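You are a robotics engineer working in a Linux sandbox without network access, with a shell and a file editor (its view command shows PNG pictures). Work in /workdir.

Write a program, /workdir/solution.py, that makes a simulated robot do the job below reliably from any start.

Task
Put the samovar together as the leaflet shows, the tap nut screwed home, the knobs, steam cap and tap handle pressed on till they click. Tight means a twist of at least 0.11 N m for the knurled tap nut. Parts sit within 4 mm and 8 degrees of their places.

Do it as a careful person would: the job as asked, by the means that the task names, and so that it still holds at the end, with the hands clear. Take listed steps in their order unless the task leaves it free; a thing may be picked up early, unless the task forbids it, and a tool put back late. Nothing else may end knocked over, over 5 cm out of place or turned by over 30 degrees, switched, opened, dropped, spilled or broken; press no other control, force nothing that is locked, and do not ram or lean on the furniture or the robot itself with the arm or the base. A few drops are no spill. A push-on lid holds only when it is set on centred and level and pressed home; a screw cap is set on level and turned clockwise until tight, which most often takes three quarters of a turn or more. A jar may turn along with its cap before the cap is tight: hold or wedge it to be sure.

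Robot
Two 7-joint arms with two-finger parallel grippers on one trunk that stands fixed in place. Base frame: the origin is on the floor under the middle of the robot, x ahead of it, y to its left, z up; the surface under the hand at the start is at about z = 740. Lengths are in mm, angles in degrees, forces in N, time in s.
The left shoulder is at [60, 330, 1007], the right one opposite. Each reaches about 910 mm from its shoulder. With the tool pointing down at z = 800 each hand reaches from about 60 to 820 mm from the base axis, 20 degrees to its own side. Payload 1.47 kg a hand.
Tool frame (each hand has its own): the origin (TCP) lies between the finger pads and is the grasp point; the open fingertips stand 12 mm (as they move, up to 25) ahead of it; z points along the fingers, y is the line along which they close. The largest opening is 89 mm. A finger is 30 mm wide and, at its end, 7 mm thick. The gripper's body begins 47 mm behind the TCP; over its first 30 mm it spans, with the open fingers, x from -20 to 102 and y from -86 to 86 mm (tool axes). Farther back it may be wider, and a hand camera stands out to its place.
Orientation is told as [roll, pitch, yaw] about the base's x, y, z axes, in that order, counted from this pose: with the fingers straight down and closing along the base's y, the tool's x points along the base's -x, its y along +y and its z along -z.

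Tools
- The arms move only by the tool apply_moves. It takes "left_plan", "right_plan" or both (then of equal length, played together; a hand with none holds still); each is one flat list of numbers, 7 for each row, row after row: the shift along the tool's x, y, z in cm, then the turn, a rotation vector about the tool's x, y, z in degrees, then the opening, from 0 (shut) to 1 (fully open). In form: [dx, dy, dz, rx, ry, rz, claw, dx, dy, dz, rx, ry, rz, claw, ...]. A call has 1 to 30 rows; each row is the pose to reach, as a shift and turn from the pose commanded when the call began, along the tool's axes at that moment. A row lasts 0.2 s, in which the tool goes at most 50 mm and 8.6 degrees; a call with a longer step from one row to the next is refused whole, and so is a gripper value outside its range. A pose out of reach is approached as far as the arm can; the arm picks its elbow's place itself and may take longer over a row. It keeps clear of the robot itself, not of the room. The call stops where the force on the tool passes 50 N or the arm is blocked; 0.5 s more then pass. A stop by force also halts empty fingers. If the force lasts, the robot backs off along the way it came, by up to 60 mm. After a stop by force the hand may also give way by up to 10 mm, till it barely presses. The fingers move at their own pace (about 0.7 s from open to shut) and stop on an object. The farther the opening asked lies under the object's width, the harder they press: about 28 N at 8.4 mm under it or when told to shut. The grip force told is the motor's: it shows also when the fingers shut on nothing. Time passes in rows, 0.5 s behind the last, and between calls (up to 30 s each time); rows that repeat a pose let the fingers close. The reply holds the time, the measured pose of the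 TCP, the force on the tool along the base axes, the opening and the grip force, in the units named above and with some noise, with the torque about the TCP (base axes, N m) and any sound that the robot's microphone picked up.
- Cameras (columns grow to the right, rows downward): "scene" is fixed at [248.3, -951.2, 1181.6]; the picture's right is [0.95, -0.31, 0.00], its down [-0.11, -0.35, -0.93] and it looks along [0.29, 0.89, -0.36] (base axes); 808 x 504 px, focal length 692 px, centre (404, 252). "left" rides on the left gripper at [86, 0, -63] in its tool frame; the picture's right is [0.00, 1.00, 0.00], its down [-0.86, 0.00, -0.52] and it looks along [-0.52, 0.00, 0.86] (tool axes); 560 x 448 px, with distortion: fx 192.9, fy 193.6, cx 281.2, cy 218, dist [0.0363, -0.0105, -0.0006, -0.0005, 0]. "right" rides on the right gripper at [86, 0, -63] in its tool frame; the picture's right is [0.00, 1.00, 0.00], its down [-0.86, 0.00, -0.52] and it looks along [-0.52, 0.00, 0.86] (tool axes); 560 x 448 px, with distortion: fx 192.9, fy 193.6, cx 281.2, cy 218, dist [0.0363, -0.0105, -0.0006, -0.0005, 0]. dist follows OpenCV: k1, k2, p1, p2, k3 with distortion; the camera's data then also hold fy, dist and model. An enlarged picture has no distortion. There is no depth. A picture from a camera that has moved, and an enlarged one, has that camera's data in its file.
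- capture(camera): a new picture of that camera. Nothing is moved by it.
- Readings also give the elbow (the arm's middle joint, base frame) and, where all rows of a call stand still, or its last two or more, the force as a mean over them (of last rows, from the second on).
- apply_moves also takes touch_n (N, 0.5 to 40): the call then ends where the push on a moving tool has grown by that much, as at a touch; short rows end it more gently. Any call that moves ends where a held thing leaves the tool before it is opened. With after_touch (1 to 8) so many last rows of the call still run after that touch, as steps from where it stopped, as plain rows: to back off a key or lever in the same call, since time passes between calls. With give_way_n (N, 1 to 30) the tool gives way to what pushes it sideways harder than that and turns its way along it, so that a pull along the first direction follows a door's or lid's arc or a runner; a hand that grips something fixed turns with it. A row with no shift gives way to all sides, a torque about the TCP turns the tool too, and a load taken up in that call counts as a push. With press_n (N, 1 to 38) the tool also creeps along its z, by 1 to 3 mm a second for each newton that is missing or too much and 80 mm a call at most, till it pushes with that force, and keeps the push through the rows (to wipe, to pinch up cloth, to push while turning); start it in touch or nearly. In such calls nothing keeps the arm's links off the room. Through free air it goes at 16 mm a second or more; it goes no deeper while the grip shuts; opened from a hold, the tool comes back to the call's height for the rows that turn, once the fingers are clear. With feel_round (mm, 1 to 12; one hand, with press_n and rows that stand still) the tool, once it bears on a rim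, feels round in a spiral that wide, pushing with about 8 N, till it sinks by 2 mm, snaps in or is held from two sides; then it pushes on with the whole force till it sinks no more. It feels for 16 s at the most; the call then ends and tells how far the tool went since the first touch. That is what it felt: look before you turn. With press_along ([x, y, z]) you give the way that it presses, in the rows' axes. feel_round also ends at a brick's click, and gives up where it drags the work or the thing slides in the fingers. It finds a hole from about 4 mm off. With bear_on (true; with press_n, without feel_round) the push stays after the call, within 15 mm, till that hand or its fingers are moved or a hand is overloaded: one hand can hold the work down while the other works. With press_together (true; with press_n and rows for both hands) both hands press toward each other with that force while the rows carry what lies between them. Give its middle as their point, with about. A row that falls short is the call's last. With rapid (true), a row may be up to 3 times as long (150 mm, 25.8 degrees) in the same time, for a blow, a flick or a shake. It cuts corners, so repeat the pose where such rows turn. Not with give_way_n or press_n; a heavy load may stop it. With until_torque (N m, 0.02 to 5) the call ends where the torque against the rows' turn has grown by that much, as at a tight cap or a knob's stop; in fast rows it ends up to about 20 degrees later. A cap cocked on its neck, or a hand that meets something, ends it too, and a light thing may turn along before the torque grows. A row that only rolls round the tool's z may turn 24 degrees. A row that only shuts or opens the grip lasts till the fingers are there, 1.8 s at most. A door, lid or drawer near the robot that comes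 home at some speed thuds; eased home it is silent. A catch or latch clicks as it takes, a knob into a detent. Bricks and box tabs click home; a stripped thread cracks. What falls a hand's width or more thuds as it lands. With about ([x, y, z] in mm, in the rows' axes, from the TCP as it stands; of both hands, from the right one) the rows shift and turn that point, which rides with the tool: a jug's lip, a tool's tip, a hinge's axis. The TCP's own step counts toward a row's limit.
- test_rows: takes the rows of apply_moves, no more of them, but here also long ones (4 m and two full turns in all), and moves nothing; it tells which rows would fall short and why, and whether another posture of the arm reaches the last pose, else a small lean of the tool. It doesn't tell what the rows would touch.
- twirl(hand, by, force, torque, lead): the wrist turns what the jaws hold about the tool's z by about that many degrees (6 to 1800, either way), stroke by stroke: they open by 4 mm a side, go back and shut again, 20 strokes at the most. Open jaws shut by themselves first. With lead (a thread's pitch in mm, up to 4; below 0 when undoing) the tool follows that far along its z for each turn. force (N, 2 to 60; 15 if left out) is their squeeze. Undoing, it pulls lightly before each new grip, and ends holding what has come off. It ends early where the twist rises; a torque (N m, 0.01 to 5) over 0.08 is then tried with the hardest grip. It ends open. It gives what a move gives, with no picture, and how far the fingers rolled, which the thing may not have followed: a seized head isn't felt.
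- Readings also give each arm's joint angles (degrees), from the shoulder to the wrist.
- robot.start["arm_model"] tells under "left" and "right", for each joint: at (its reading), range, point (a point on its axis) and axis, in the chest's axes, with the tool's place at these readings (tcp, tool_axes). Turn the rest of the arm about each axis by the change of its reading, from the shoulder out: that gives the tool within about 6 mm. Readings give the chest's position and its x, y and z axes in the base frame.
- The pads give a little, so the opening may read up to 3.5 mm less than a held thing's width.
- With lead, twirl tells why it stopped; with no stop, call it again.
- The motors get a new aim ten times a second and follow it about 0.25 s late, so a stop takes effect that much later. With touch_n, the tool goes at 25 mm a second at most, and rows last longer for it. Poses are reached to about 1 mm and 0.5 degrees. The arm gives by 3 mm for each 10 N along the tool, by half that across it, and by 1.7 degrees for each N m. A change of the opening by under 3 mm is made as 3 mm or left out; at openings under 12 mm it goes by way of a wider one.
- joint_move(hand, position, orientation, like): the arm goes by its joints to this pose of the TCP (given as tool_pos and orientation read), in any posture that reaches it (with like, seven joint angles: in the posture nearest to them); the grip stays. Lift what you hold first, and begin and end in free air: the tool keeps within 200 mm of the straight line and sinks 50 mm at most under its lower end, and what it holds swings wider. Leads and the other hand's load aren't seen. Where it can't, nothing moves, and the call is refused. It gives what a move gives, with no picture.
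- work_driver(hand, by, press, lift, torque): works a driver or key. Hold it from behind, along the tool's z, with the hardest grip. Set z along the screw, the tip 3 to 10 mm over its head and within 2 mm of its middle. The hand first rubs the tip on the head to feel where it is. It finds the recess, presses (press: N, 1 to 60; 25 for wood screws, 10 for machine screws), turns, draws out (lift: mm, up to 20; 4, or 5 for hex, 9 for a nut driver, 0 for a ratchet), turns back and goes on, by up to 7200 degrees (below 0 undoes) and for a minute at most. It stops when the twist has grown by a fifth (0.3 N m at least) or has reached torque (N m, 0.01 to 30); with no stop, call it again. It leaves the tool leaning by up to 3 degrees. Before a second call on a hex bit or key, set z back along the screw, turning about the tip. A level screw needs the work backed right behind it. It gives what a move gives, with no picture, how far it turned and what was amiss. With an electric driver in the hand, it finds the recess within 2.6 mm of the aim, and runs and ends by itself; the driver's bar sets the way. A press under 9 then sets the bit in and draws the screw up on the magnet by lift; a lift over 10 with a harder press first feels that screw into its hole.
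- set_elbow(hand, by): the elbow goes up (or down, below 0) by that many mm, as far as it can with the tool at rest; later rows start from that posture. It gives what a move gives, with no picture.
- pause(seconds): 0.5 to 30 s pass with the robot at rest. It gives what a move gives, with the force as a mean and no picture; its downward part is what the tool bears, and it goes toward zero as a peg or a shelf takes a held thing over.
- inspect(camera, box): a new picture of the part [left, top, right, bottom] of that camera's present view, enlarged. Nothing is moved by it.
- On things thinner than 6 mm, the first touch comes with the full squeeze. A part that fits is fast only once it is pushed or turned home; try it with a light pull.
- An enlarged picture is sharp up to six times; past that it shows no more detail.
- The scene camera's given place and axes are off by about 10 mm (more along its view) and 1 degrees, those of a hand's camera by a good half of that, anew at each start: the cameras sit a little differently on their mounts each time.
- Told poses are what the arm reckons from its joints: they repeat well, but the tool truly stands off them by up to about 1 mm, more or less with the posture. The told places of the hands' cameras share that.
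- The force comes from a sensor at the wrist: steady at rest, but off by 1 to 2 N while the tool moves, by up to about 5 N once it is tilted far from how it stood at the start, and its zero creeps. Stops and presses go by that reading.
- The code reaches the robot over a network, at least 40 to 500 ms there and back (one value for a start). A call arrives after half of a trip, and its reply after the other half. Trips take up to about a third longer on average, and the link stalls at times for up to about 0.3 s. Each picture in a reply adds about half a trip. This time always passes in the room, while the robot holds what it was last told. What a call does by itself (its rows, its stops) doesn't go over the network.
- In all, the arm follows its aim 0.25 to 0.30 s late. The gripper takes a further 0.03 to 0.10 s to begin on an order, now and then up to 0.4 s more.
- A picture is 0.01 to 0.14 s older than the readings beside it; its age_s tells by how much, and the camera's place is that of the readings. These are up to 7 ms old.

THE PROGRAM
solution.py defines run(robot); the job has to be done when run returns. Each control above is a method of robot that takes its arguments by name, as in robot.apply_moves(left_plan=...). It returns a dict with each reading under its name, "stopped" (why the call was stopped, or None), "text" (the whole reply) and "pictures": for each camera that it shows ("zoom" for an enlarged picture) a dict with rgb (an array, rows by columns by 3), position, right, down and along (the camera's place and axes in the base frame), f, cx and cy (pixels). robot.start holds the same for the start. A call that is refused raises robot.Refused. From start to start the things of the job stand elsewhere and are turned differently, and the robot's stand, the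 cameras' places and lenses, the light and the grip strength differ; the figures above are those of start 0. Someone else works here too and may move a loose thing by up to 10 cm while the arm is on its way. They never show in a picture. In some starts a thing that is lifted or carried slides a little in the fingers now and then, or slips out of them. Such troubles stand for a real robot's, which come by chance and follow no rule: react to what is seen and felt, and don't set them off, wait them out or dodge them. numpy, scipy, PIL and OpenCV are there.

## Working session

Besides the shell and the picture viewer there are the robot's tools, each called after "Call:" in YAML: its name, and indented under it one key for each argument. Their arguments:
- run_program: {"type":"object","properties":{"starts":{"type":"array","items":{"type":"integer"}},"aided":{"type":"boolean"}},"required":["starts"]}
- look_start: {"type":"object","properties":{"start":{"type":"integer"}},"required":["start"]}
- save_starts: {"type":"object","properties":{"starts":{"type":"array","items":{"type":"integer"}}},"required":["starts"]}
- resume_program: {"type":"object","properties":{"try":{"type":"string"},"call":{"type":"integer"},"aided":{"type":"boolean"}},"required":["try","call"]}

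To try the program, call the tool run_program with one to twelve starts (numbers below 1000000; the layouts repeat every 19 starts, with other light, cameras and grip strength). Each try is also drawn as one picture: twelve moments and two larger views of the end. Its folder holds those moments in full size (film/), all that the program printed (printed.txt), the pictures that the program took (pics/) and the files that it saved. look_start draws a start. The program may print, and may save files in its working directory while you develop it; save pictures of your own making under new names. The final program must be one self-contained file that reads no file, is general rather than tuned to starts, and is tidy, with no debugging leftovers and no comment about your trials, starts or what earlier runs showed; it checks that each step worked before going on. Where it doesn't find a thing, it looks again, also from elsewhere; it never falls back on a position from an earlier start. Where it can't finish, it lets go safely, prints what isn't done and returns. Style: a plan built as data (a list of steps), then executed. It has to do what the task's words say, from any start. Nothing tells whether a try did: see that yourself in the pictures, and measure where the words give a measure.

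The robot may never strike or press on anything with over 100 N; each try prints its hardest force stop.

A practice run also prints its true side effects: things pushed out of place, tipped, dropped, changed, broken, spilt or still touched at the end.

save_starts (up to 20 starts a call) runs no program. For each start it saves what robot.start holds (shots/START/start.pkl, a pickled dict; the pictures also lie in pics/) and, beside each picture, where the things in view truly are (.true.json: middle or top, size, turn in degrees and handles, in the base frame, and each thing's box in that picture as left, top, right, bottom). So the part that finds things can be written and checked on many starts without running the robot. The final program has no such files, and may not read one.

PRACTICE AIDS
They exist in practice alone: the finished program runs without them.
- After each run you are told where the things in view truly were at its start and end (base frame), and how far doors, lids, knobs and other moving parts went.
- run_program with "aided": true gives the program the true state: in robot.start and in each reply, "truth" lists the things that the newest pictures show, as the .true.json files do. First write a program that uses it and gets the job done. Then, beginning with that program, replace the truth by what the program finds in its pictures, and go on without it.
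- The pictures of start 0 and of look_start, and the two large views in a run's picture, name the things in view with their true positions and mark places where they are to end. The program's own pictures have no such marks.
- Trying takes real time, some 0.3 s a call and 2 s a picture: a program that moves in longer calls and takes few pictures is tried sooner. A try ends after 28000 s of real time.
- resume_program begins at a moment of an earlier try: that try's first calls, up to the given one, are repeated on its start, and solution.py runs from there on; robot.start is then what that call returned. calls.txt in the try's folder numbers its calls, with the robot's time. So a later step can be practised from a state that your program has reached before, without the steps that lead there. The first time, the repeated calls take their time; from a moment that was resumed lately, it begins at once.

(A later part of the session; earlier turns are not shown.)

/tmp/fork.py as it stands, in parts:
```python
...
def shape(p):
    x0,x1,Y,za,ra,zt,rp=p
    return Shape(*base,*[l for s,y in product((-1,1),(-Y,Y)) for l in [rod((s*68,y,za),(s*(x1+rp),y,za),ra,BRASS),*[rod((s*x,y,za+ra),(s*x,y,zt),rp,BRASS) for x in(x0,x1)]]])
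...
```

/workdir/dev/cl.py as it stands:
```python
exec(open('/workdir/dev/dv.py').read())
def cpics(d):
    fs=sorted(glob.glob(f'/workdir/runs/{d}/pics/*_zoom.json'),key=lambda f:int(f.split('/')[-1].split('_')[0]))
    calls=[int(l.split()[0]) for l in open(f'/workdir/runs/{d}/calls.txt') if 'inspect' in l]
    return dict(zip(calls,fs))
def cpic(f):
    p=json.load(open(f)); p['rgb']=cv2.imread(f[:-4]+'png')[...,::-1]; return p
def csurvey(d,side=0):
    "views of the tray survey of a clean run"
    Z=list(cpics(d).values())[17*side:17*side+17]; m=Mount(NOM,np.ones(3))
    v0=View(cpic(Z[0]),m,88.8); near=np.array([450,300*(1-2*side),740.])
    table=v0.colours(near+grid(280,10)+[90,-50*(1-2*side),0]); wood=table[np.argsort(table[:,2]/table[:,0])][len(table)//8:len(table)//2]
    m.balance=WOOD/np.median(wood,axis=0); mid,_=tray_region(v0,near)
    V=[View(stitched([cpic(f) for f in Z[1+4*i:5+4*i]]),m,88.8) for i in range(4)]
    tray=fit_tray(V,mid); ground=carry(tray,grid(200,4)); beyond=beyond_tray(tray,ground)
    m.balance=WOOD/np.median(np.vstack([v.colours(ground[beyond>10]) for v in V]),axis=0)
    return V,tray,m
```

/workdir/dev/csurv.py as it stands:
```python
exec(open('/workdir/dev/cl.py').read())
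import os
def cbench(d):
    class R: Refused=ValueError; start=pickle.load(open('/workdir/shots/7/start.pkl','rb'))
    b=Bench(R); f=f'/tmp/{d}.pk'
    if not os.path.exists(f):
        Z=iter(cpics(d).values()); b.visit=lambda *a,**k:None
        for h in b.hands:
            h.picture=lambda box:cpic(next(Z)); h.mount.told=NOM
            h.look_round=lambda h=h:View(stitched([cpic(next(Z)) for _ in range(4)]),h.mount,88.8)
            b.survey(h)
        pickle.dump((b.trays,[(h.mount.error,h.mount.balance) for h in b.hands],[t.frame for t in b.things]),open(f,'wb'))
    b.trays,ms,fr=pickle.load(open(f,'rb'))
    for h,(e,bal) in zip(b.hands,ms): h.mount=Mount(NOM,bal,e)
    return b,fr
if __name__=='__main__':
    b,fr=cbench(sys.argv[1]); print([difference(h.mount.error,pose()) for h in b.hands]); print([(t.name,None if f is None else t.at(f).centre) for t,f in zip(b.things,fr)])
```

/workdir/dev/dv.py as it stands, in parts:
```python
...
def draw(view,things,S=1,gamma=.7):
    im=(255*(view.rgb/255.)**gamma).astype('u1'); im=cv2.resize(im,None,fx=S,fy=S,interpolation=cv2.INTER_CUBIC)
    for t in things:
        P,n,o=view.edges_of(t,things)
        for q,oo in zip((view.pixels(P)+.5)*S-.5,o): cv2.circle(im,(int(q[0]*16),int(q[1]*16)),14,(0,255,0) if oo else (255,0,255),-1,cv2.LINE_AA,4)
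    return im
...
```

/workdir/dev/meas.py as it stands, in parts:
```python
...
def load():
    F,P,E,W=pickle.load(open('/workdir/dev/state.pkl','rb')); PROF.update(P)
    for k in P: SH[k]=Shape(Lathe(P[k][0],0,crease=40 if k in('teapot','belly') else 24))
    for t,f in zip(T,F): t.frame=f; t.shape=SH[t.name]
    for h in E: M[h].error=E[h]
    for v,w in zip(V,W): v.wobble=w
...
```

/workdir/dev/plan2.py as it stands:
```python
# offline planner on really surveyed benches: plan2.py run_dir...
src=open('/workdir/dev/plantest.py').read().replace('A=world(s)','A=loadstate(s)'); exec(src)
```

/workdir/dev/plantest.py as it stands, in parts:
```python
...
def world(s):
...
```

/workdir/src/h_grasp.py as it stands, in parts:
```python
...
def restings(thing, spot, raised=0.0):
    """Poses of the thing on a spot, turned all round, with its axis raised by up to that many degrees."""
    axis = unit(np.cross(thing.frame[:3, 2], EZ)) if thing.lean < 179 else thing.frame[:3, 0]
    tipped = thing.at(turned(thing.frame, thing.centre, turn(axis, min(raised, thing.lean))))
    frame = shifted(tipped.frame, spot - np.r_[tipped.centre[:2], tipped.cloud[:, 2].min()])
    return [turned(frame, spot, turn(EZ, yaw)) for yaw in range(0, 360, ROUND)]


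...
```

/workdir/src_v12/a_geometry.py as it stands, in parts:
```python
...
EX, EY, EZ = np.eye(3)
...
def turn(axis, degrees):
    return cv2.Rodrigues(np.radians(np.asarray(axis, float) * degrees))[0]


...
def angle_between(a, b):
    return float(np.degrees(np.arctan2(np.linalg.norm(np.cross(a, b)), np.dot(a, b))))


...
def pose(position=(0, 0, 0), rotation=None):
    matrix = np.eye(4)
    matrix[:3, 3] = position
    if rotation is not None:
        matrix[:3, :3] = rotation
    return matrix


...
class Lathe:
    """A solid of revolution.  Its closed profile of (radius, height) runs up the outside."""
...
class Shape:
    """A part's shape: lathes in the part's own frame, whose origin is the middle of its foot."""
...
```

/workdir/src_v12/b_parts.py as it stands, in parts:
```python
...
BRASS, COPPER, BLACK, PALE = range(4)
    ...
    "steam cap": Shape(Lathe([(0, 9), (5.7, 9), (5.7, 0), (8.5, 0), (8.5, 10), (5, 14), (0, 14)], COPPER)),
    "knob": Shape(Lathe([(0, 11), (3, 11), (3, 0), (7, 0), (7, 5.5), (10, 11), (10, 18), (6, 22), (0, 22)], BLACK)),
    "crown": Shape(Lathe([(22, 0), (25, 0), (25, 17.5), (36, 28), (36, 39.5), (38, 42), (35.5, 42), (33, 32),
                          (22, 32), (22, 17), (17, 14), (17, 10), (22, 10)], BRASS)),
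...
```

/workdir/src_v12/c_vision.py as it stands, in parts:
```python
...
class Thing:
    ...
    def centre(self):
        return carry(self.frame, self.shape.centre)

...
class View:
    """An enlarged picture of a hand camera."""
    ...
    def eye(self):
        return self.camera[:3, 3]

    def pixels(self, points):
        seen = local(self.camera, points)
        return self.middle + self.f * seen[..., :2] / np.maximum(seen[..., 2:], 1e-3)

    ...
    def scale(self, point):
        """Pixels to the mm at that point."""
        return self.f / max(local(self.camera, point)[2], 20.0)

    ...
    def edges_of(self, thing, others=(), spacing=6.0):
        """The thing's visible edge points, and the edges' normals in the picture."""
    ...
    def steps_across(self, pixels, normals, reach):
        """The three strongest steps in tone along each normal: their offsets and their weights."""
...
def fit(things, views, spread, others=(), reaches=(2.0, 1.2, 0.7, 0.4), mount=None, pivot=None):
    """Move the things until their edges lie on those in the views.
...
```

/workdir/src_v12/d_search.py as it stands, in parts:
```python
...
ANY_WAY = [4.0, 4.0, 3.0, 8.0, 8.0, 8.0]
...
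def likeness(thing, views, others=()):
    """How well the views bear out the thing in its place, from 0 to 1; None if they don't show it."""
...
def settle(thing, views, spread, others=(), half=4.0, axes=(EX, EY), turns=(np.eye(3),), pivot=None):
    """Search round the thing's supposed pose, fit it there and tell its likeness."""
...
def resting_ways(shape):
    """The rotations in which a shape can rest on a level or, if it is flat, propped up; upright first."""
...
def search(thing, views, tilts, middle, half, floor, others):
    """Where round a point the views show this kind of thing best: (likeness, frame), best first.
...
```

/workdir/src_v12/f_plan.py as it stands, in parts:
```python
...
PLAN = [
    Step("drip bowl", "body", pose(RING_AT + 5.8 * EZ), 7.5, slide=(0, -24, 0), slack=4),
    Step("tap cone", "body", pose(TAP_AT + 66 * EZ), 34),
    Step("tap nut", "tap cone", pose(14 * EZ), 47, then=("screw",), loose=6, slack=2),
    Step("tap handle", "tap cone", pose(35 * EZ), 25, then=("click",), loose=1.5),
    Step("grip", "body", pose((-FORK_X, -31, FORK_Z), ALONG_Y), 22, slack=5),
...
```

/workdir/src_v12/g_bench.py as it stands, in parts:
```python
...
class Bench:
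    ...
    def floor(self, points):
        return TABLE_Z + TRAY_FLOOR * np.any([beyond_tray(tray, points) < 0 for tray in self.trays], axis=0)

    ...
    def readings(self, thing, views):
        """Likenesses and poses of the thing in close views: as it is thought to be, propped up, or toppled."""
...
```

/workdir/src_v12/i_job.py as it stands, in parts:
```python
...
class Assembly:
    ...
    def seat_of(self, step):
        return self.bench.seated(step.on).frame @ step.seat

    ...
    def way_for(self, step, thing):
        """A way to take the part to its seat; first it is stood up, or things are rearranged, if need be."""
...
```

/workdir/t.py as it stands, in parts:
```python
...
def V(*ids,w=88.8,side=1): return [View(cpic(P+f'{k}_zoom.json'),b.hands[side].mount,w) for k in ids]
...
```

View /workdir/v/a.jpg

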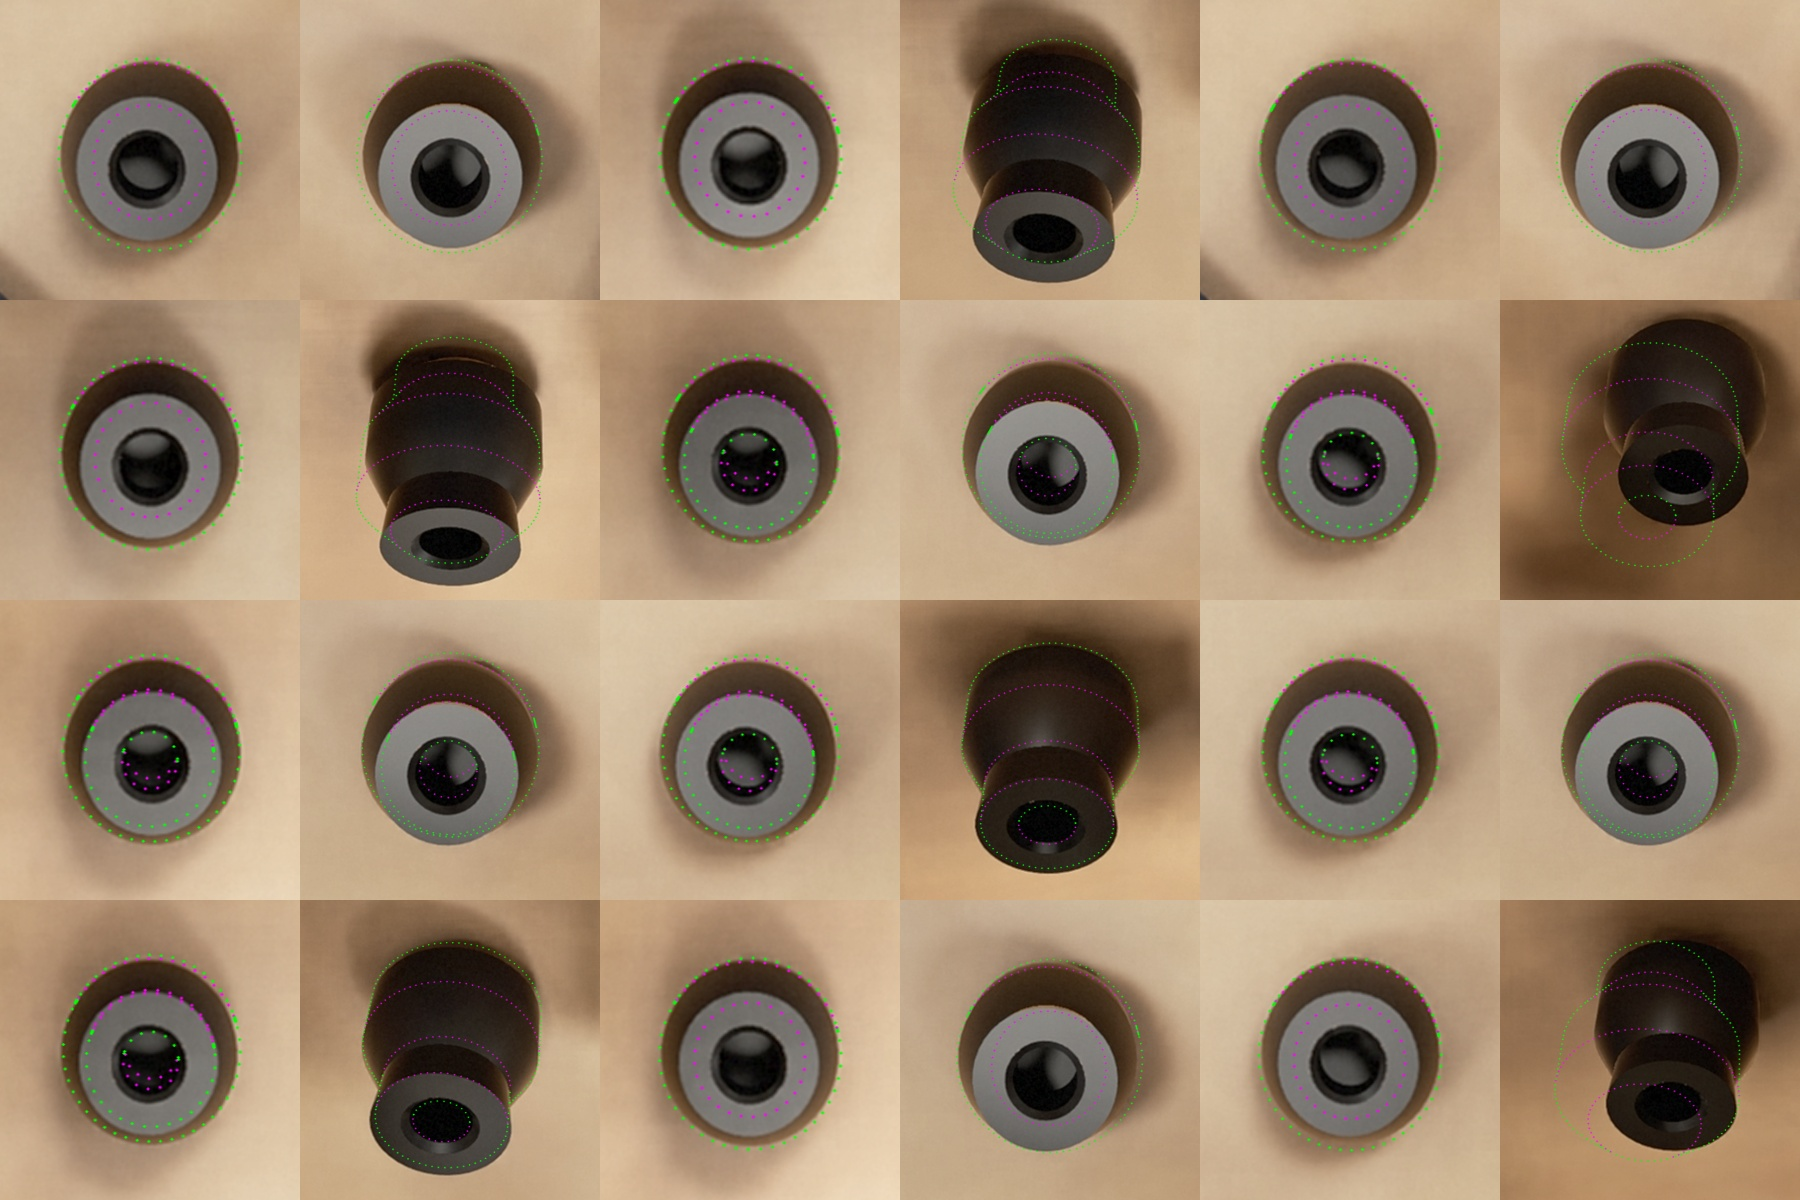

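```bash
cd /workdir; export OMP_NUM_THREADS=1; grep -n -A75 "^class Lathe" src/a_geometry.py; cat > t2.py <<'E'
exec(open('/workdir/t.py').read().split("if __name__")[0])
# poses for single views
S=[]
def seed(k,side,at,tilts,z=740):
    v=V(k,side=side)[0]; best=(0,None)
    for tilt in tilts:
        t=knob.at(pose((*at,z+11),tilt)@pose(-knob.shape.centre))
        s=settle(t,[v],[4,4,.5,1,1,1],half=9.0)
        if s>best[0]: best=(s,t.frame)
    return v,best
up=[turn(EX,180)]
for k,at,tl,z in ((647,(450,-160),up,740),(687,(450,-160),up,740),(760,(414,-126),up,740),(805,(414,-126),up,740),(713,(414,-126),up,740),(853,(414,-126),up,740),(897,(414,-126),up,740),(937,(413,-127),up,740),(1103,(411,-129),up,740),
      (642,(450,-160),up,740),(705,(414,-126),up,740),(798,(414,-126),up,740),(469,(286,-383),[np.eye(3)],740)):
    for side in (1,):
        v,(s,f)=seed(k,side,at,tl,z); print(k,side,round(s,2),knob.at(f).centre,v.eye); S.append((k,side,f))
pickle.dump(S,open('/tmp/S.pk','wb'))
E
time python3 t2.py; python3 - <<'E'
import cv2,numpy as np
P='/workdir/runs/037_start254/pics/'
ims=[(255*(cv2.imread(P+f'{k}_zoom.png')/255.)**.55).astype('u1') for k in (469,583,586,590,760,1103)]
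ims=[cv2.resize(i,(600,480)) for i in ims]
cv2.imwrite('/workdir/v/a.jpg',np.vstack([np.hstack(ims[:3]),np.hstack(ims[3:])]))
E
```

```text
92:class Lathe:
93-    """A solid of revolution.  Its closed profile of (radius, height) runs up the outside."""
94-
95-    def __init__(self, profile, colour, at=(0, 0, 0), axis=EZ, crease=24.0, drawn=True):
96-        self.colour, self.crease, self.drawn = colour, crease, drawn
97-        self.frame = pose(at, swing(EZ, unit(np.asarray(axis, float))))
98-        self.start = np.array(profile, float)
99-        self.run = np.roll(self.start, -1, axis=0) - self.start
100-        self.length = np.linalg.norm(self.run, axis=1)
101-        self.normal = unit(self.run[:, ::-1] * [1, -1])
102-        self.real = 2 * self.start[:, 0] + self.run[:, 0] > 0
103-        before = np.roll(self.normal, 1, axis=0)
104-        self.bend = np.degrees(np.arctan2(
105-            before[:, 0] * self.normal[:, 1] - before[:, 1] * self.normal[:, 0],
106-            (before * self.normal).sum(1)))
107-        self.middle = (self.start[:, 1].min() + self.start[:, 1].max()) / 2
108-        self.reach = np.linalg.norm(self.start - [0, self.middle], axis=1).max()
109-
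110-    def moved(self, motion):
111-        other = copy(self)
112-        other.frame = motion @ self.frame
113-        return other
114-
115-    @staticmethod
116-    def spun(flat, azimuth):
117-        radius, height, azimuth = np.broadcast_arrays(flat[..., 0], flat[..., 1], azimuth)
118-        return np.stack([radius * np.cos(azimuth), radius * np.sin(azimuth), height], -1)
119-
120-    def edges(self, eye, spacing):
121-        """Points, tangents and an outline flag along the outlines and creases that face the eye."""
122-        away, azimuth = np.hypot(eye[0], eye[1]), np.arctan2(eye[1], eye[0])
123-        gain = self.normal[:, 0] * away
124-        bias = (self.normal * ([0, eye[2]] - self.start)).sum(1)
125-        found = [np.zeros((0, 7))]
126-        for i, corner in enumerate(self.start):
127-            if corner[0] > 0:
128-                around = np.linspace(0, 2 * np.pi, int(max(10, 6.3 * corner[0] / spacing)), False)
129-                facing = [gain[k] * np.cos(around) + bias[k] > 0 for k in (i - 1, i)]
130-                outline = (facing[0] ^ facing[1]) & (self.bend[i] > 0)
131-                keep = outline | (facing[0] & facing[1] & (abs(self.bend[i]) > self.crease))
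132-                around = around[keep] + azimuth
133-                found.append(np.c_[self.spun(corner, around),
134-                                   self.spun(EX[:2], around + np.pi / 2), outline[keep]])
135-            if self.real[i] and abs(bias[i]) < abs(gain[i]):
136-                count = int(max(1, self.length[i] / spacing))
137-                flat = corner + np.outer((np.arange(count) + 0.5) / count, self.run[i])
138-                for side in (-1, 1):
139-                    around = azimuth + side * np.arccos(-bias[i] / gain[i])
140-                    tangent = self.spun(self.run[i] / self.length[i], np.full(count, around))
141-                    found.append(np.c_[self.spun(flat, around), tangent, np.ones(count)])
142-        found = np.vstack(found)
143-        return found[:, :3], found[:, 3:6], found[:, 6] > 0
144-
145-    def hides(self, eye, points):
146-        """Whether the solid lies between the eye and each point."""
147-        rays = unit(eye - points)
148-        hidden = np.linalg.norm(np.cross(EZ * self.middle - points, rays), axis=1) < self.reach
149-        p, d = points[hidden], rays[hidden]
150-        start, run, normal = self.start[self.real], self.run[self.real], self.normal[self.real]
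151-        level = (normal * start).sum(1) - np.outer(p[:, 2], normal[:, 1])
152-        slope = -np.outer(d[:, 2], normal[:, 1])
153-        square = normal[:, 0] ** 2
154-        a = np.outer((d[:, :2] ** 2).sum(1), square) - slope ** 2
155-        b = np.outer((p[:, :2] * d[:, :2]).sum(1), square) - level * slope
156-        c = np.outer((p[:, :2] ** 2).sum(1), square) - level ** 2
157-        a[np.abs(a) < 1e-12] = 1e-12
158-        discriminant = b * b - a * c
159-        root = np.sqrt(np.maximum(discriminant, 0))
160-        distance = np.linalg.norm(eye - p, axis=1)[:, None]
161-        hit = np.zeros(len(p), bool)
162-        for t in ((-b - root) / a, (-b + root) / a):
163-            radial = np.hypot(p[:, :1] + t * d[:, :1], p[:, 1:2] + t * d[:, 1:2]) - start[:, 0]
164-            axial = p[:, 2:] + t * d[:, 2:] - start[:, 1]
165-            along = (radial * run[:, 0] + axial * run[:, 1]) / (run ** 2).sum(1)
166-            off = np.abs(radial * normal[:, 0] + axial * normal[:, 1])
167-            hit |= ((t > 0.8) & (t < distance) & (along >= 0) & (along <= 1) & (off < 0.01)).any(1)Traceback (most recent call last):
  File "/workdir/t2.py", line 1, in <module>
    exec(open('/workdir/t.py').read().split("if __name__")[0])
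    ~~~~^^^^^^^^^^^^^^^^^^^^^^^^^^^^^^^^^^^^^^^^^^^^^^^^^^^^^^
  File "<string>", line 1
    exec(open('/workdir/dev/csurv.py').read().split("
                                                    ^
SyntaxError: unterminated string literal (detected at line 1)

real	0m0.053s
user	0m0.041s
sys	0m0.007s
```

View /workdir/v/a.jpg

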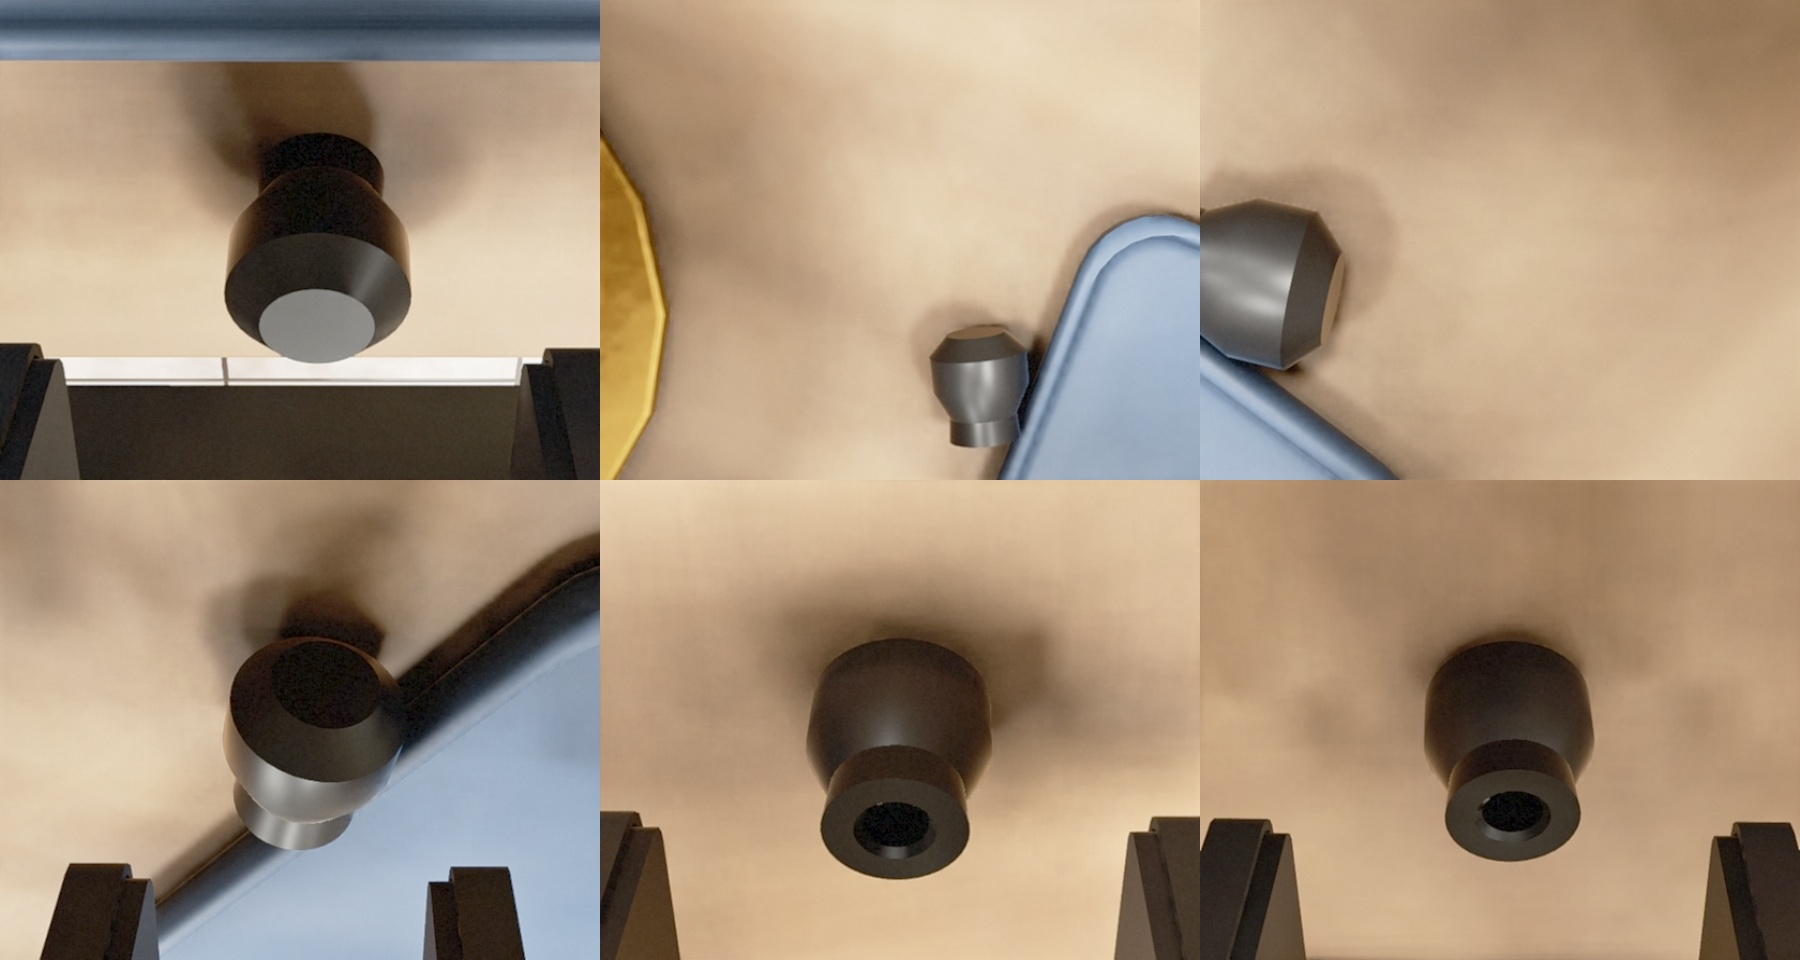

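```bash
cd /workdir; export OMP_NUM_THREADS=1; sed -i '/^if __name__/,$d' dev/csurv.py; cat > dev/knob.py <<'E'
exec(open('/workdir/dev/csurv.py').read())
d='037_start254'; P=f'/workdir/runs/{d}/pics/'
b,fr=cbench(d); knob=next(t for t in b.things if t.name=='knob')
def V(*ids,w=88.8,side=1): return [View(cpic(P+f'{k}_zoom.json'),b.hands[side].mount,w) for k in ids]
def mk(p,crease=35.):
    r0,rn,zn,rb,zb,rs,zs,rt,rc,rh,zc=p
    return Shape(Lathe([(0,11),(rh,11),(rh,zc),(rc,0),(r0,0),(rn,zn),(rb,zb),(rs,zs),(rt,22),(0,22)],BLACK,crease=crease))
E
cat > t2.py <<'E'
exec(open('/workdir/dev/knob.py').read())
p=np.array([7.5,7,5,10,11.5,9.6,18,5.6,4.1,3.2,1.]); knob.shape=mk(p)
S=[]; up=turn(EX,180)
for k,at,tl in ((647,(450,-160),up),(687,(450,-160),up),(760,(414,-126),up),(805,(414,-126),up),(1103,(411,-129),up),(642,(450,-160),up),(705,(414,-126),up),(469,(286,-383),np.eye(3))):
    v=V(k)[0]; t=knob.at(pose((*at,751),tl)@pose(-knob.shape.centre)); s=settle(t,[v],[4,4,.5,1,1,1],half=9.0); print(k,round(s,2),t.centre); S.append((v,t.frame,[1,1,.3,.3,.3,1]))
vs=V(579,583,586,590); r=[]
for tilt in (75,90): r+=search(knob,vs[:3],[turn(EX,tilt)],np.array([562,-165,750]),20,lambda c:np.full(np.shape(c)[:-1],740.),[])
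t=knob.at(max(r,key=lambda x:x[0])[1]); print(settle(t,vs[:3],ANY_WAY,half=3.),t.centre,t.lean)
for v in (vs[1],vs[3]):
    u=t.at(t.frame); print(settle(u,[v],[2,2,1,2,2,2],half=4.)); S.append((v,u.frame,[1,1,1,2,2,2]))
def score(p,keep=False):
    sh=mk(p); tot=[]
    for i,(v,f,sp) in enumerate(S):
        t=Thing('knob',sh,f); fit([t],[v],sp,reaches=(.5,.3))
        pts,n,o=v.edges_of(t); sc=v.scale(t.centre); off,w=v.steps_across(v.pixels(pts),n,int(max(3,.9*sc)))
        tot.append((w*np.exp(-.5*(off/sc/.18)**2)).max(1).mean())
        if keep: S[i]=(v,t.frame,sp)
    return np.mean(tot)
best=score(p,True); print(best)
for step in (.3,.2,.1):
    for i in range(len(p)):
        for sg in (1,-1):
            while True:
                q=p.copy(); q[i]+=sg*step*(2 if i in(2,4,6) else 1); s=score(q)
                if s>best+1e-3: best,p=s,q
                else: break
    best=score(p,True); print(step,best,p,flush=True)
ims=[]
for v,f,_ in S:
    k=Thing('knob',mk(p),f); im=draw(v,[k],2,.55); c=(v.pixels(k.centre)*2).astype(int); h=int(v.scale(k.centre)*2*17)
    im=cv2.copyMakeBorder(im,600,600,600,600,0)[c[1]+600-h:c[1]+600+h,c[0]+600-h:c[0]+600+h]; ims.append(cv2.resize(im,(370,370),interpolation=cv2.INTER_AREA)); print(round(likeness(k,[v]),2),end=' ')
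cv2.imwrite('v/a.jpg',np.vstack([np.hstack(ims[i*5:i*5+5]) for i in range(2)])[...,::-1])
E
time python3 t2.py
```

```text
647 0.85 [ 450.01 -158.71  751.42]
687 0.87 [ 449.84 -158.78  751.61]
760 0.86 [ 415.77 -126.98  751.36]
805 0.85 [ 414.82 -125.13  751.41]
1103 0.46 [ 406.73 -130.08  750.96]
642 0.94 [ 449.42 -160.18  751.35]
705 0.95 [ 413.79 -126.57  751.41]
469 0.81 [ 285.92 -382.76  751.05]
0.788700596657396 [ 566.56 -172.65  755.57] 90.0692543083348
0.7851143750176299
0.7490570309710173
0.6084924218213001
0.3 0.7077165551163466 [ 7.5  7.   5.  10.  11.5  9.9 18.   5.9  4.1  3.5  1. ]
0.2 0.7248977225932947 [ 7.5  7.   5.  10.  11.1  9.9 18.   5.9  4.1  3.5  1. ]
0.1 0.7412418698549199 [ 7.5  7.1  5.  10.  11.1  9.9 18.   6.   4.1  3.4  1. ]
0.94 0.94 0.94 0.98 0.51 0.96 0.97 0.96 0.83 0.73 
real	0m17.096s
user	0m16.667s
sys	0m0.197s
```

View /workdir/v/a.jpg

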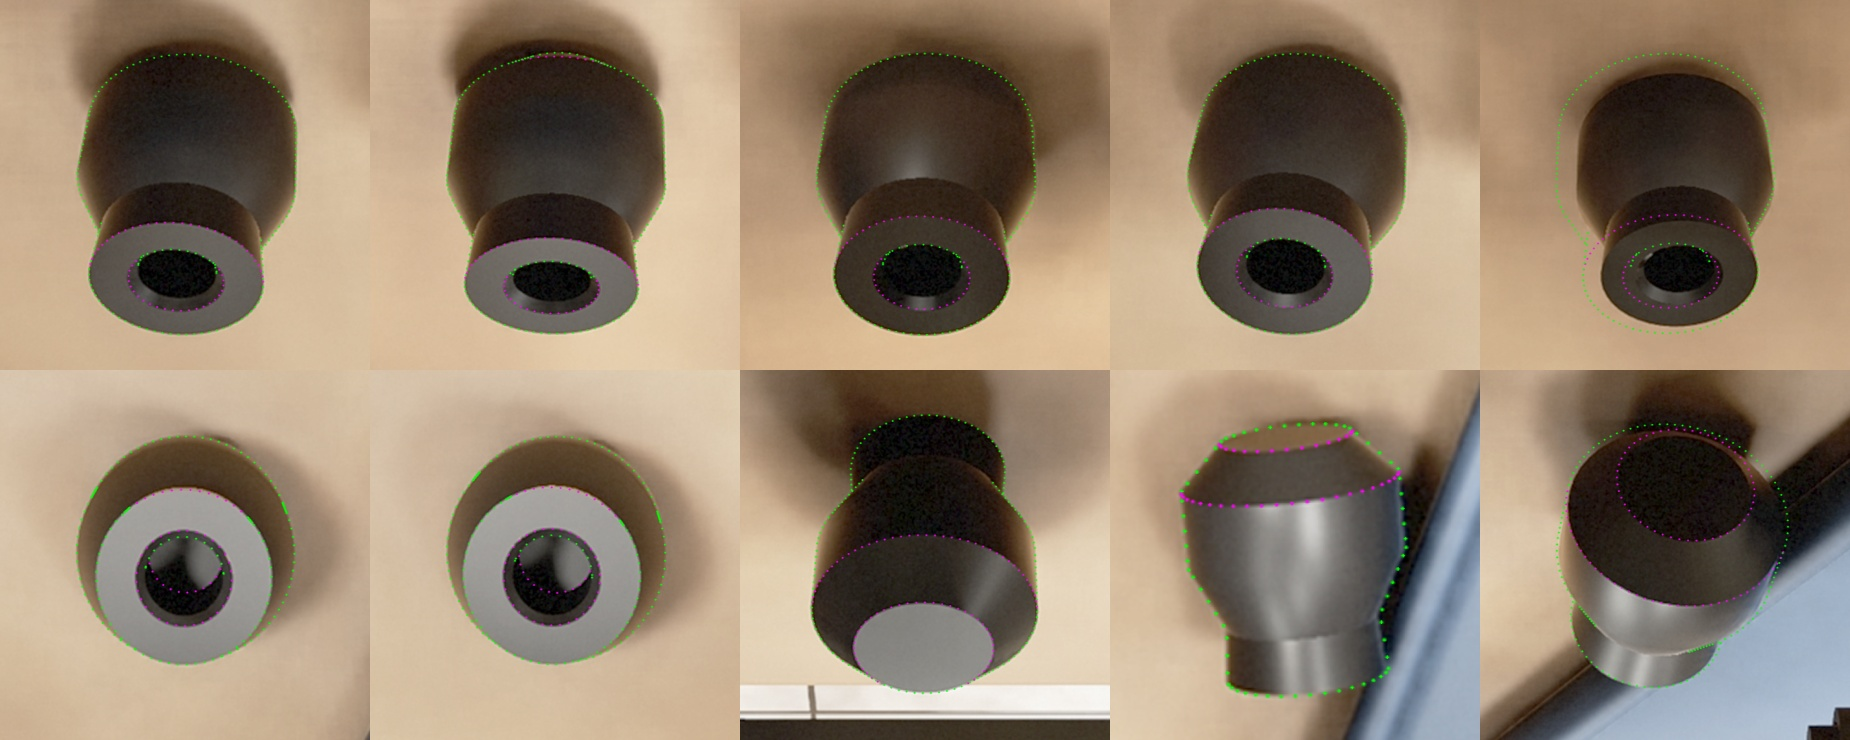

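```bash
cd /workdir; export OMP_NUM_THREADS=1; python3 - <<'E'
p='src/b_parts.py'; s=open(p).read()
a='''    "knob": Shape(Lathe([(0, 11), (3, 11), (3, 0), (7, 0), (7, 5.5), (10, 11), (10, 18), (6, 22), (0, 22)], BLACK)),
'''
b='''    "knob": Shape(Lathe([(0, 11), (3.4, 11), (3.4, 1), (4.1, 0), (7.5, 0), (7, 5), (10, 11), (10, 18), (6, 22),
                         (0, 22)], BLACK, crease=30.0)),
'''
assert s.count(a)==1; open(p,'w').write(s.replace(a,b))
E
cat > t.py <<'E'
exec(open('/workdir/dev/knob.py').read())
print([round(angle_between(t[2],EZ)) for t in resting_ways(knob.shape)])
for ids,at in (((639,642,644),(455,-157)),((679,682,684),(455,-157)),((702,705,707),(412,-129)),((749,752,756),(412,-129)),((795,798,801),(412,-129)),((840,843,846),(412,-129)),((1092,1095,1098),(412,-129)),((1157,1159,1162),(412,-129))):
    views=V(*ids,side=int(ids[0]!=1157))
    for tilt in (0,180):
        knob.frame=pose((*at,751),turn(EX,tilt))@pose(-knob.shape.centre)
        r=list(b.readings(knob,views))
        print(ids,tilt,[(round(float(s),2),round(knob.at(f).lean),round(float(knob.at(f).centre[2]),1)) for s,f in r[:1]+sorted(r,key=lambda x:-x[0])[:5]],flush=True)
E
python3 t.py > /tmp/o1 & cat > t2.py <<'E'
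exec(open('/workdir/dev/cl.py').read())
for d in ('037_start253','037_start251'):
  C=cpics(d); T={int(l.split()[0]):float(l.split()[1]) for l in open(f'runs/{d}/calls.txt')}
  L=[(c,f) for c,f in C.items() if json.load(open(f))['f']>420]
  print(d,len(L)); n=0
  W=np.zeros((130*((len(L)+11)//12),160*12,3),'u1')
  for i,(c,f) in enumerate(L):
    im=cv2.resize(cv2.imread(f[:-4]+'png'),(158,126),interpolation=cv2.INTER_AREA); im=(255*(im/255.)**.7).astype('u1')
    cv2.putText(im,f.split('/')[-1].split('_')[0],(2,13),0,.45,(0,255,255),1); W[130*(i//12):130*(i//12)+126,160*(i%12):160*(i%12)+158]=im
  cv2.imwrite(f'v/{d}.jpg',W)
E
python3 t2.py; wait; cat /tmp/o1
```

```text
037_start253 136
037_start251 145
[0, 77, 90, 135, 180]
(639, 642, 644) 0 [(0.72, 7, 748.1), (0.8, 180, 754.2), (0.72, 7, 748.1), (0.71, 9, 747.9), (0.6, 14, 754.3), (0.6, 12, 752.5)]
(639, 642, 644) 180 [(0.58, 179, 756.6), (0.8, 180, 754.2), (0.58, 179, 756.6), (0.58, 180, 757.0), (0.58, 180, 757.0), (0.58, 180, 757.0)]
(679, 682, 684) 0 [(0.72, 7, 748.0), (0.8, 180, 754.3), (0.72, 8, 748.0), (0.72, 7, 748.0), (0.59, 11, 753.3), (0.59, 11, 753.4)]
(679, 682, 684) 180 [(0.6, 180, 756.2), (0.8, 180, 754.3), (0.6, 180, 756.2), (0.59, 180, 756.3), (0.59, 180, 756.4), (0.59, 180, 756.3)]
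(702, 705, 707) 0 [(0.6, 12, 750.1), (0.83, 180, 754.8), (0.61, 12, 750.2), (0.6, 12, 750.1), (0.6, 17, 753.9), (0.59, 12, 753.7)]
(702, 705, 707) 180 [(0.6, 180, 756.3), (0.83, 180, 754.8), (0.61, 180, 756.3), (0.6, 180, 756.4), (0.6, 180, 756.4), (0.6, 180, 756.4)]
(749, 752, 756) 0 [(0.62, 11, 752.4), (0.85, 180, 754.0), (0.64, 11, 752.8), (0.63, 11, 753.0), (0.63, 11, 752.9), (0.62, 11, 752.4)]
(749, 752, 756) 180 [(0.63, 180, 755.0), (0.85, 180, 754.0), (0.63, 180, 755.0), (0.63, 180, 755.2), (0.63, 180, 755.2), (0.62, 180, 755.2)]
(795, 798, 801) 0 [(0.71, 4, 748.5), (0.84, 180, 754.0), (0.74, 4, 747.0), (0.71, 4, 748.5), (0.63, 11, 752.2), (0.63, 11, 752.4)]
(795, 798, 801) 180 [(0.63, 180, 755.2), (0.84, 180, 754.0), (0.63, 180, 755.2), (0.62, 180, 755.4), (0.62, 180, 755.3), (0.62, 180, 755.4)]
(840, 843, 846) 0 [(0.61, 10, 752.3), (0.77, 180, 753.0), (0.65, 0, 749.7), (0.61, 10, 752.3), (0.61, 11, 752.7), (0.61, 16, 755.6)]
(840, 843, 846) 180 [(0.63, 179, 754.8), (0.77, 180, 753.0), (0.65, 0, 749.7), (0.63, 179, 755.0), (0.63, 179, 754.8), (0.63, 179, 754.9)]
(1092, 1095, 1098) 0 [(0.65, 11, 752.4), (0.86, 180, 754.5), (0.65, 11, 752.4), (0.65, 11, 752.5), (0.65, 11, 752.5), (0.64, 13, 752.9)]
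(1092, 1095, 1098) 180 [(0.64, 180, 755.1), (0.86, 180, 754.5), (0.64, 180, 755.1), (0.64, 180, 755.2), (0.64, 180, 755.2), (0.64, 180, 755.2)]
(1157, 1159, 1162) 0 [(0.66, 12, 748.4), (0.91, 180, 751.0), (0.69, 11, 748.1), (0.69, 12, 747.7), (0.66, 13, 749.8), (0.66, 12, 748.4)]
(1157, 1159, 1162) 180 [(0.91, 180, 751.0), (0.91, 180, 751.0), (0.91, 180, 751.0), (0.91, 180, 751.0), (0.91, 180, 751.0), (0.91, 180, 751.0)]
```

View /workdir/v/037_start253.jpg

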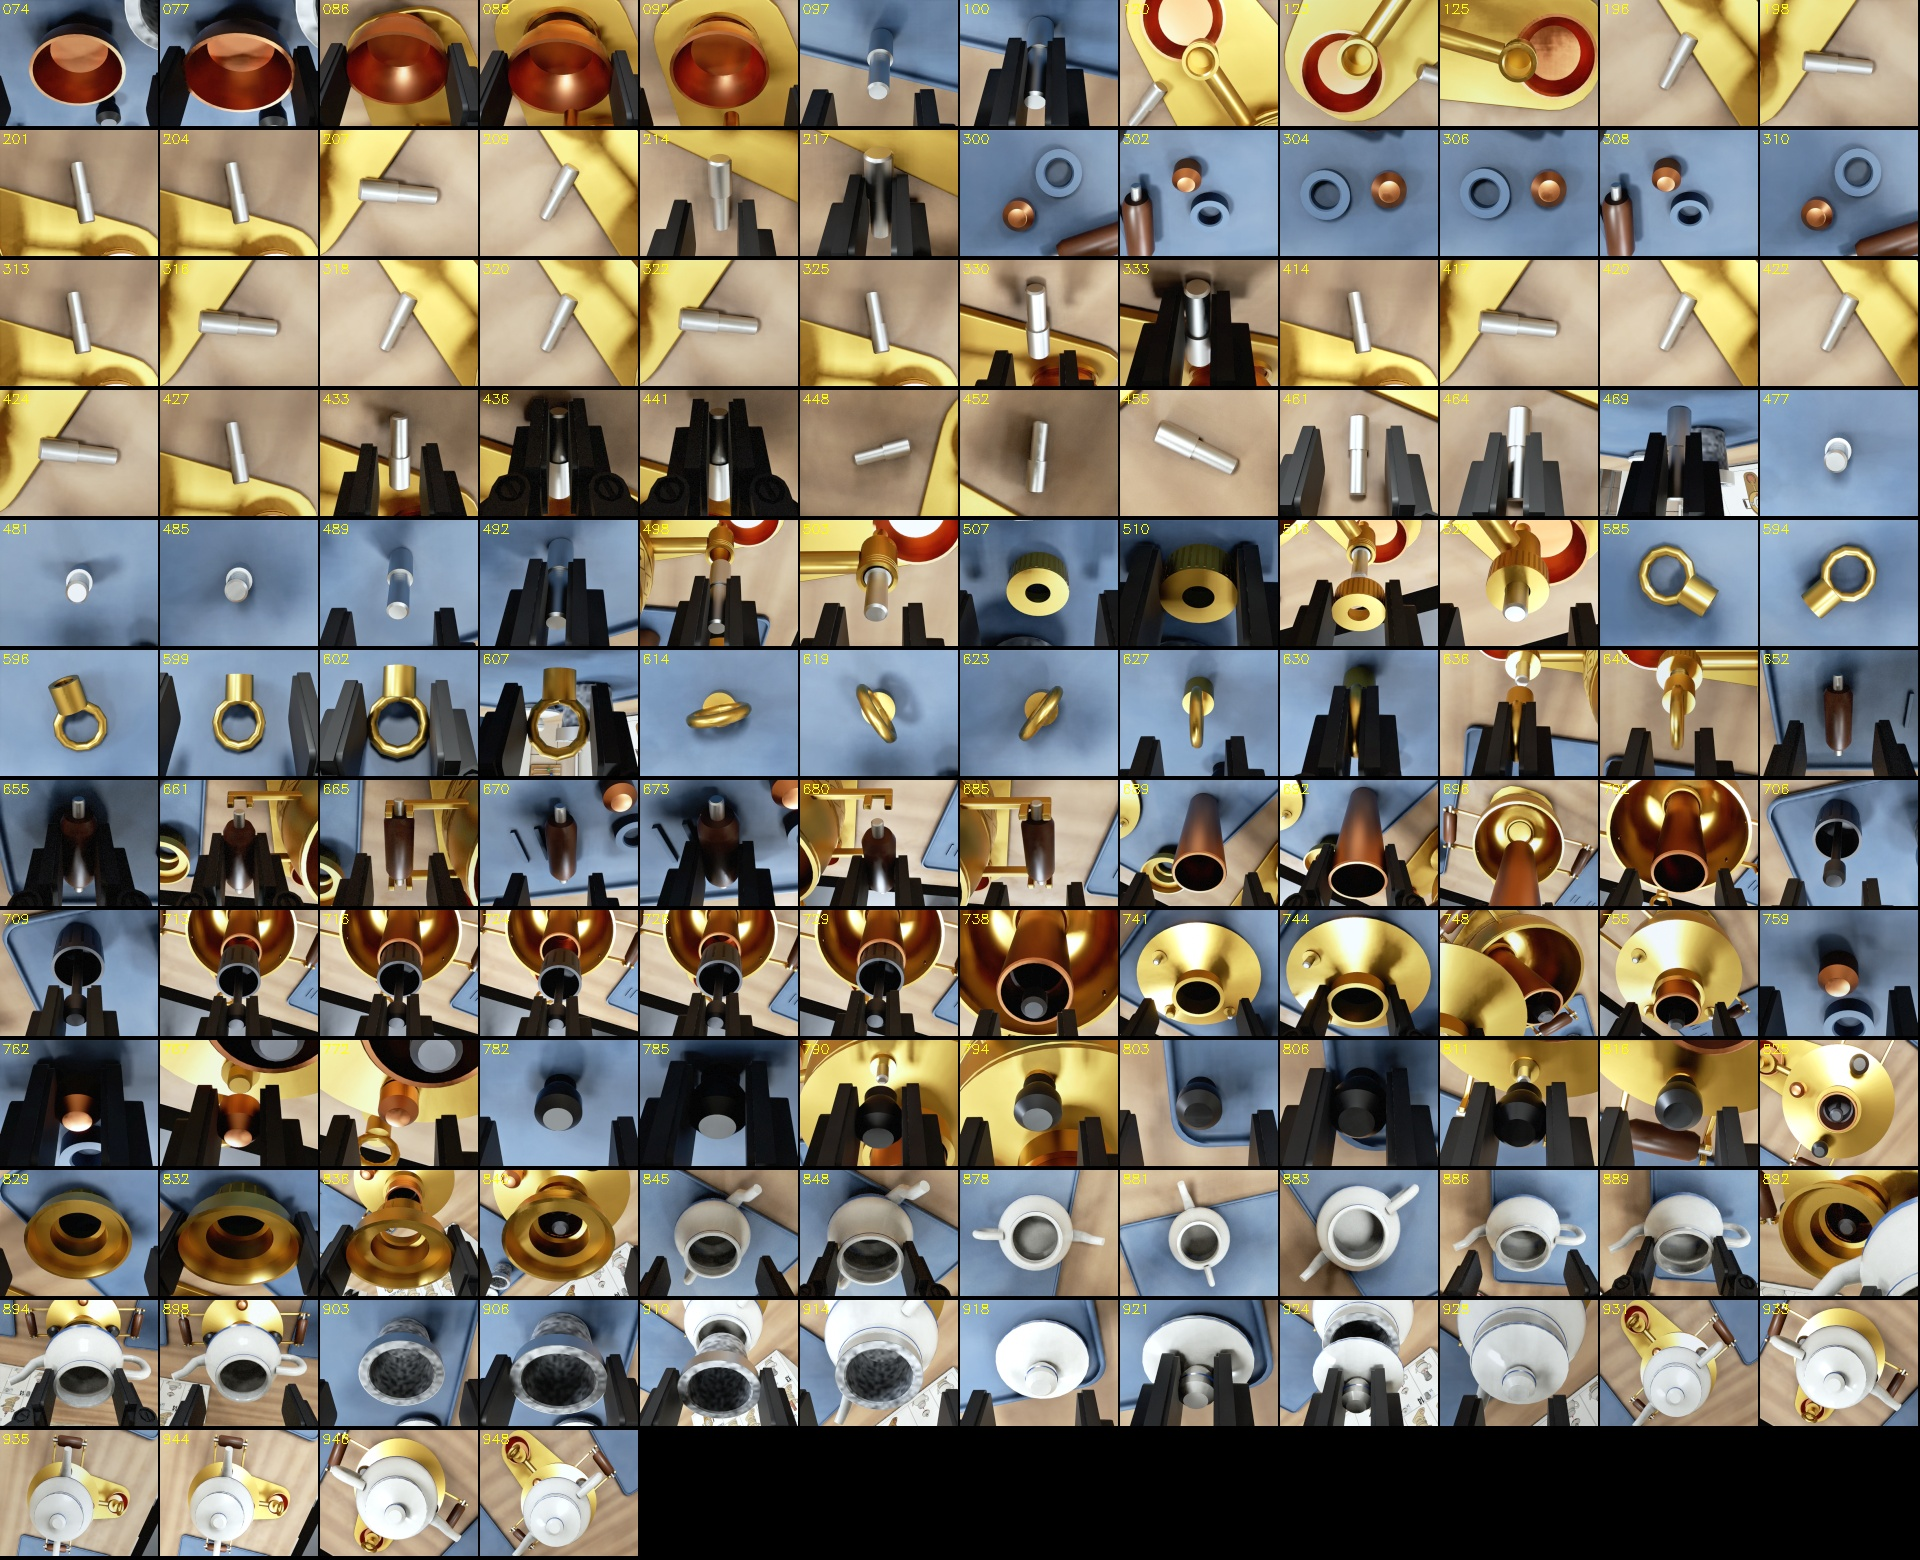

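```bash
cd /workdir; export OMP_NUM_THREADS=1; cat > t.py <<'E'
exec(open('/workdir/dev/csurv.py').read())
OLD=Shape(Lathe([(0, 11), (3, 11), (3, 0), (7, 0), (7, 5.5), (10, 11), (10, 18), (6, 22), (0, 22)], BLACK))
for d in sys.argv[1:]:
    b,fr=cbench(d); print(d,[(t.name,None if f is None else (t.at(f).centre.round(1).tolist(),round(t.at(f).lean))) for t,f in zip(b.things,fr) if t.name=='knob'],'missing',[t.name for t,f in zip(b.things,fr) if f is None],flush=True)
E
python3 t.py 037_start253 037_start246 > /tmp/o1 &
cat > t2.py <<'E'
exec(open('/workdir/dev/plantest.py').read().split("if __name__")[0])
for s,at in ((7,(450,-160,751)),(7,(411,-131,751)),(2,(400,-250,755)),(5,(380,-300,755))):
    A=world(s); b=A.bench; out=[]; t0=time.time()
    for st in PLAN[:10]:
        t=next(t for t in b.things if t.name==st.part and not t.seated); t.frame=A.seat_of(st); t.seated=True
    k=next(t for t in b.things if t.name=='knob'); k.frame=pose(at,turn(EX,180))@pose(-k.shape.centre)
    def pick(tr): tr.hand.held=tr.thing; out.append(f'{tr.thing.name} {tr.hand.side[0]}{tr.cost:.0f} lean {tr.thing.lean:.0f}>{tr.thing.at(tr.goal).lean:.0f} ({d(tr.thing.frame@tr.grasp)},{d(tr.goal@tr.grasp)})')
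    def put(hand,goal):
        t=hand.held; t.frame=goal; hand.held=None
        if t.lean<15: t.frame=restings(t,np.r_[t.frame[:2,3],b.floor(t.centre)],15)[0]
    A.pick,A.put_down=pick,put; b.confirm=lambda *a:True
    try: pick(A.way_for(PLAN[10],k))
    except Trouble as e: out.append(str(e))
    print(s,at,'%.0fs'%(time.time()-t0),out,flush=True)
E
python3 t2.py; python3 t.py 037_start248; wait; cat /tmp/o1; grep -h -E "search knob.*lean 1[78]" runs/03[0-6]*/printed.txt | head -5 | cut -c1-160
```

```text
7 (450, -160, 751) 80s ['knob r8 lean 180>83 (64,-33)', 'knob l5 lean 83>83 (0,0)', 'knob r3 lean 83>0 (-35,48)', 'knob r1 lean 0>0 (0,0)']
7 (411, -131, 751) 59s ['knob r6 lean 180>83 (64,-33)', 'knob l5 lean 83>83 (0,0)', 'knob r3 lean 83>0 (-35,48)', 'knob r1 lean 0>0 (0,0)']
2 (400, -250, 755) 81s ['knob l5 lean 180>180 (0,0)', 'knob l6 lean 180>83 (64,-33)', 'knob l5 lean 83>0 (-35,48)', 'knob r1 lean 0>0 (0,0)']
5 (380, -300, 755) 14s ['knob r6 lean 180>83 (64,-33)', 'knob r5 lean 83>0 (-20,63)', 'knob l1 lean 0>0 (0,0)']
037_start248 [('knob', ([306.5, -327.7, 755.0], 0)), ('knob', ([250.1, -277.5, 751.0], 0))] missing ['body']
037_start253 [('knob', ([387.2, -360.1, 755.0], 0)), ('knob', ([267.0, -479.0, 755.0], 0))] missing ['body']
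037_start246 [('knob', ([316.3, -405.8, 755.0], 0)), ('knob', ([245.9, -262.8, 751.0], 0))] missing ['body']
```

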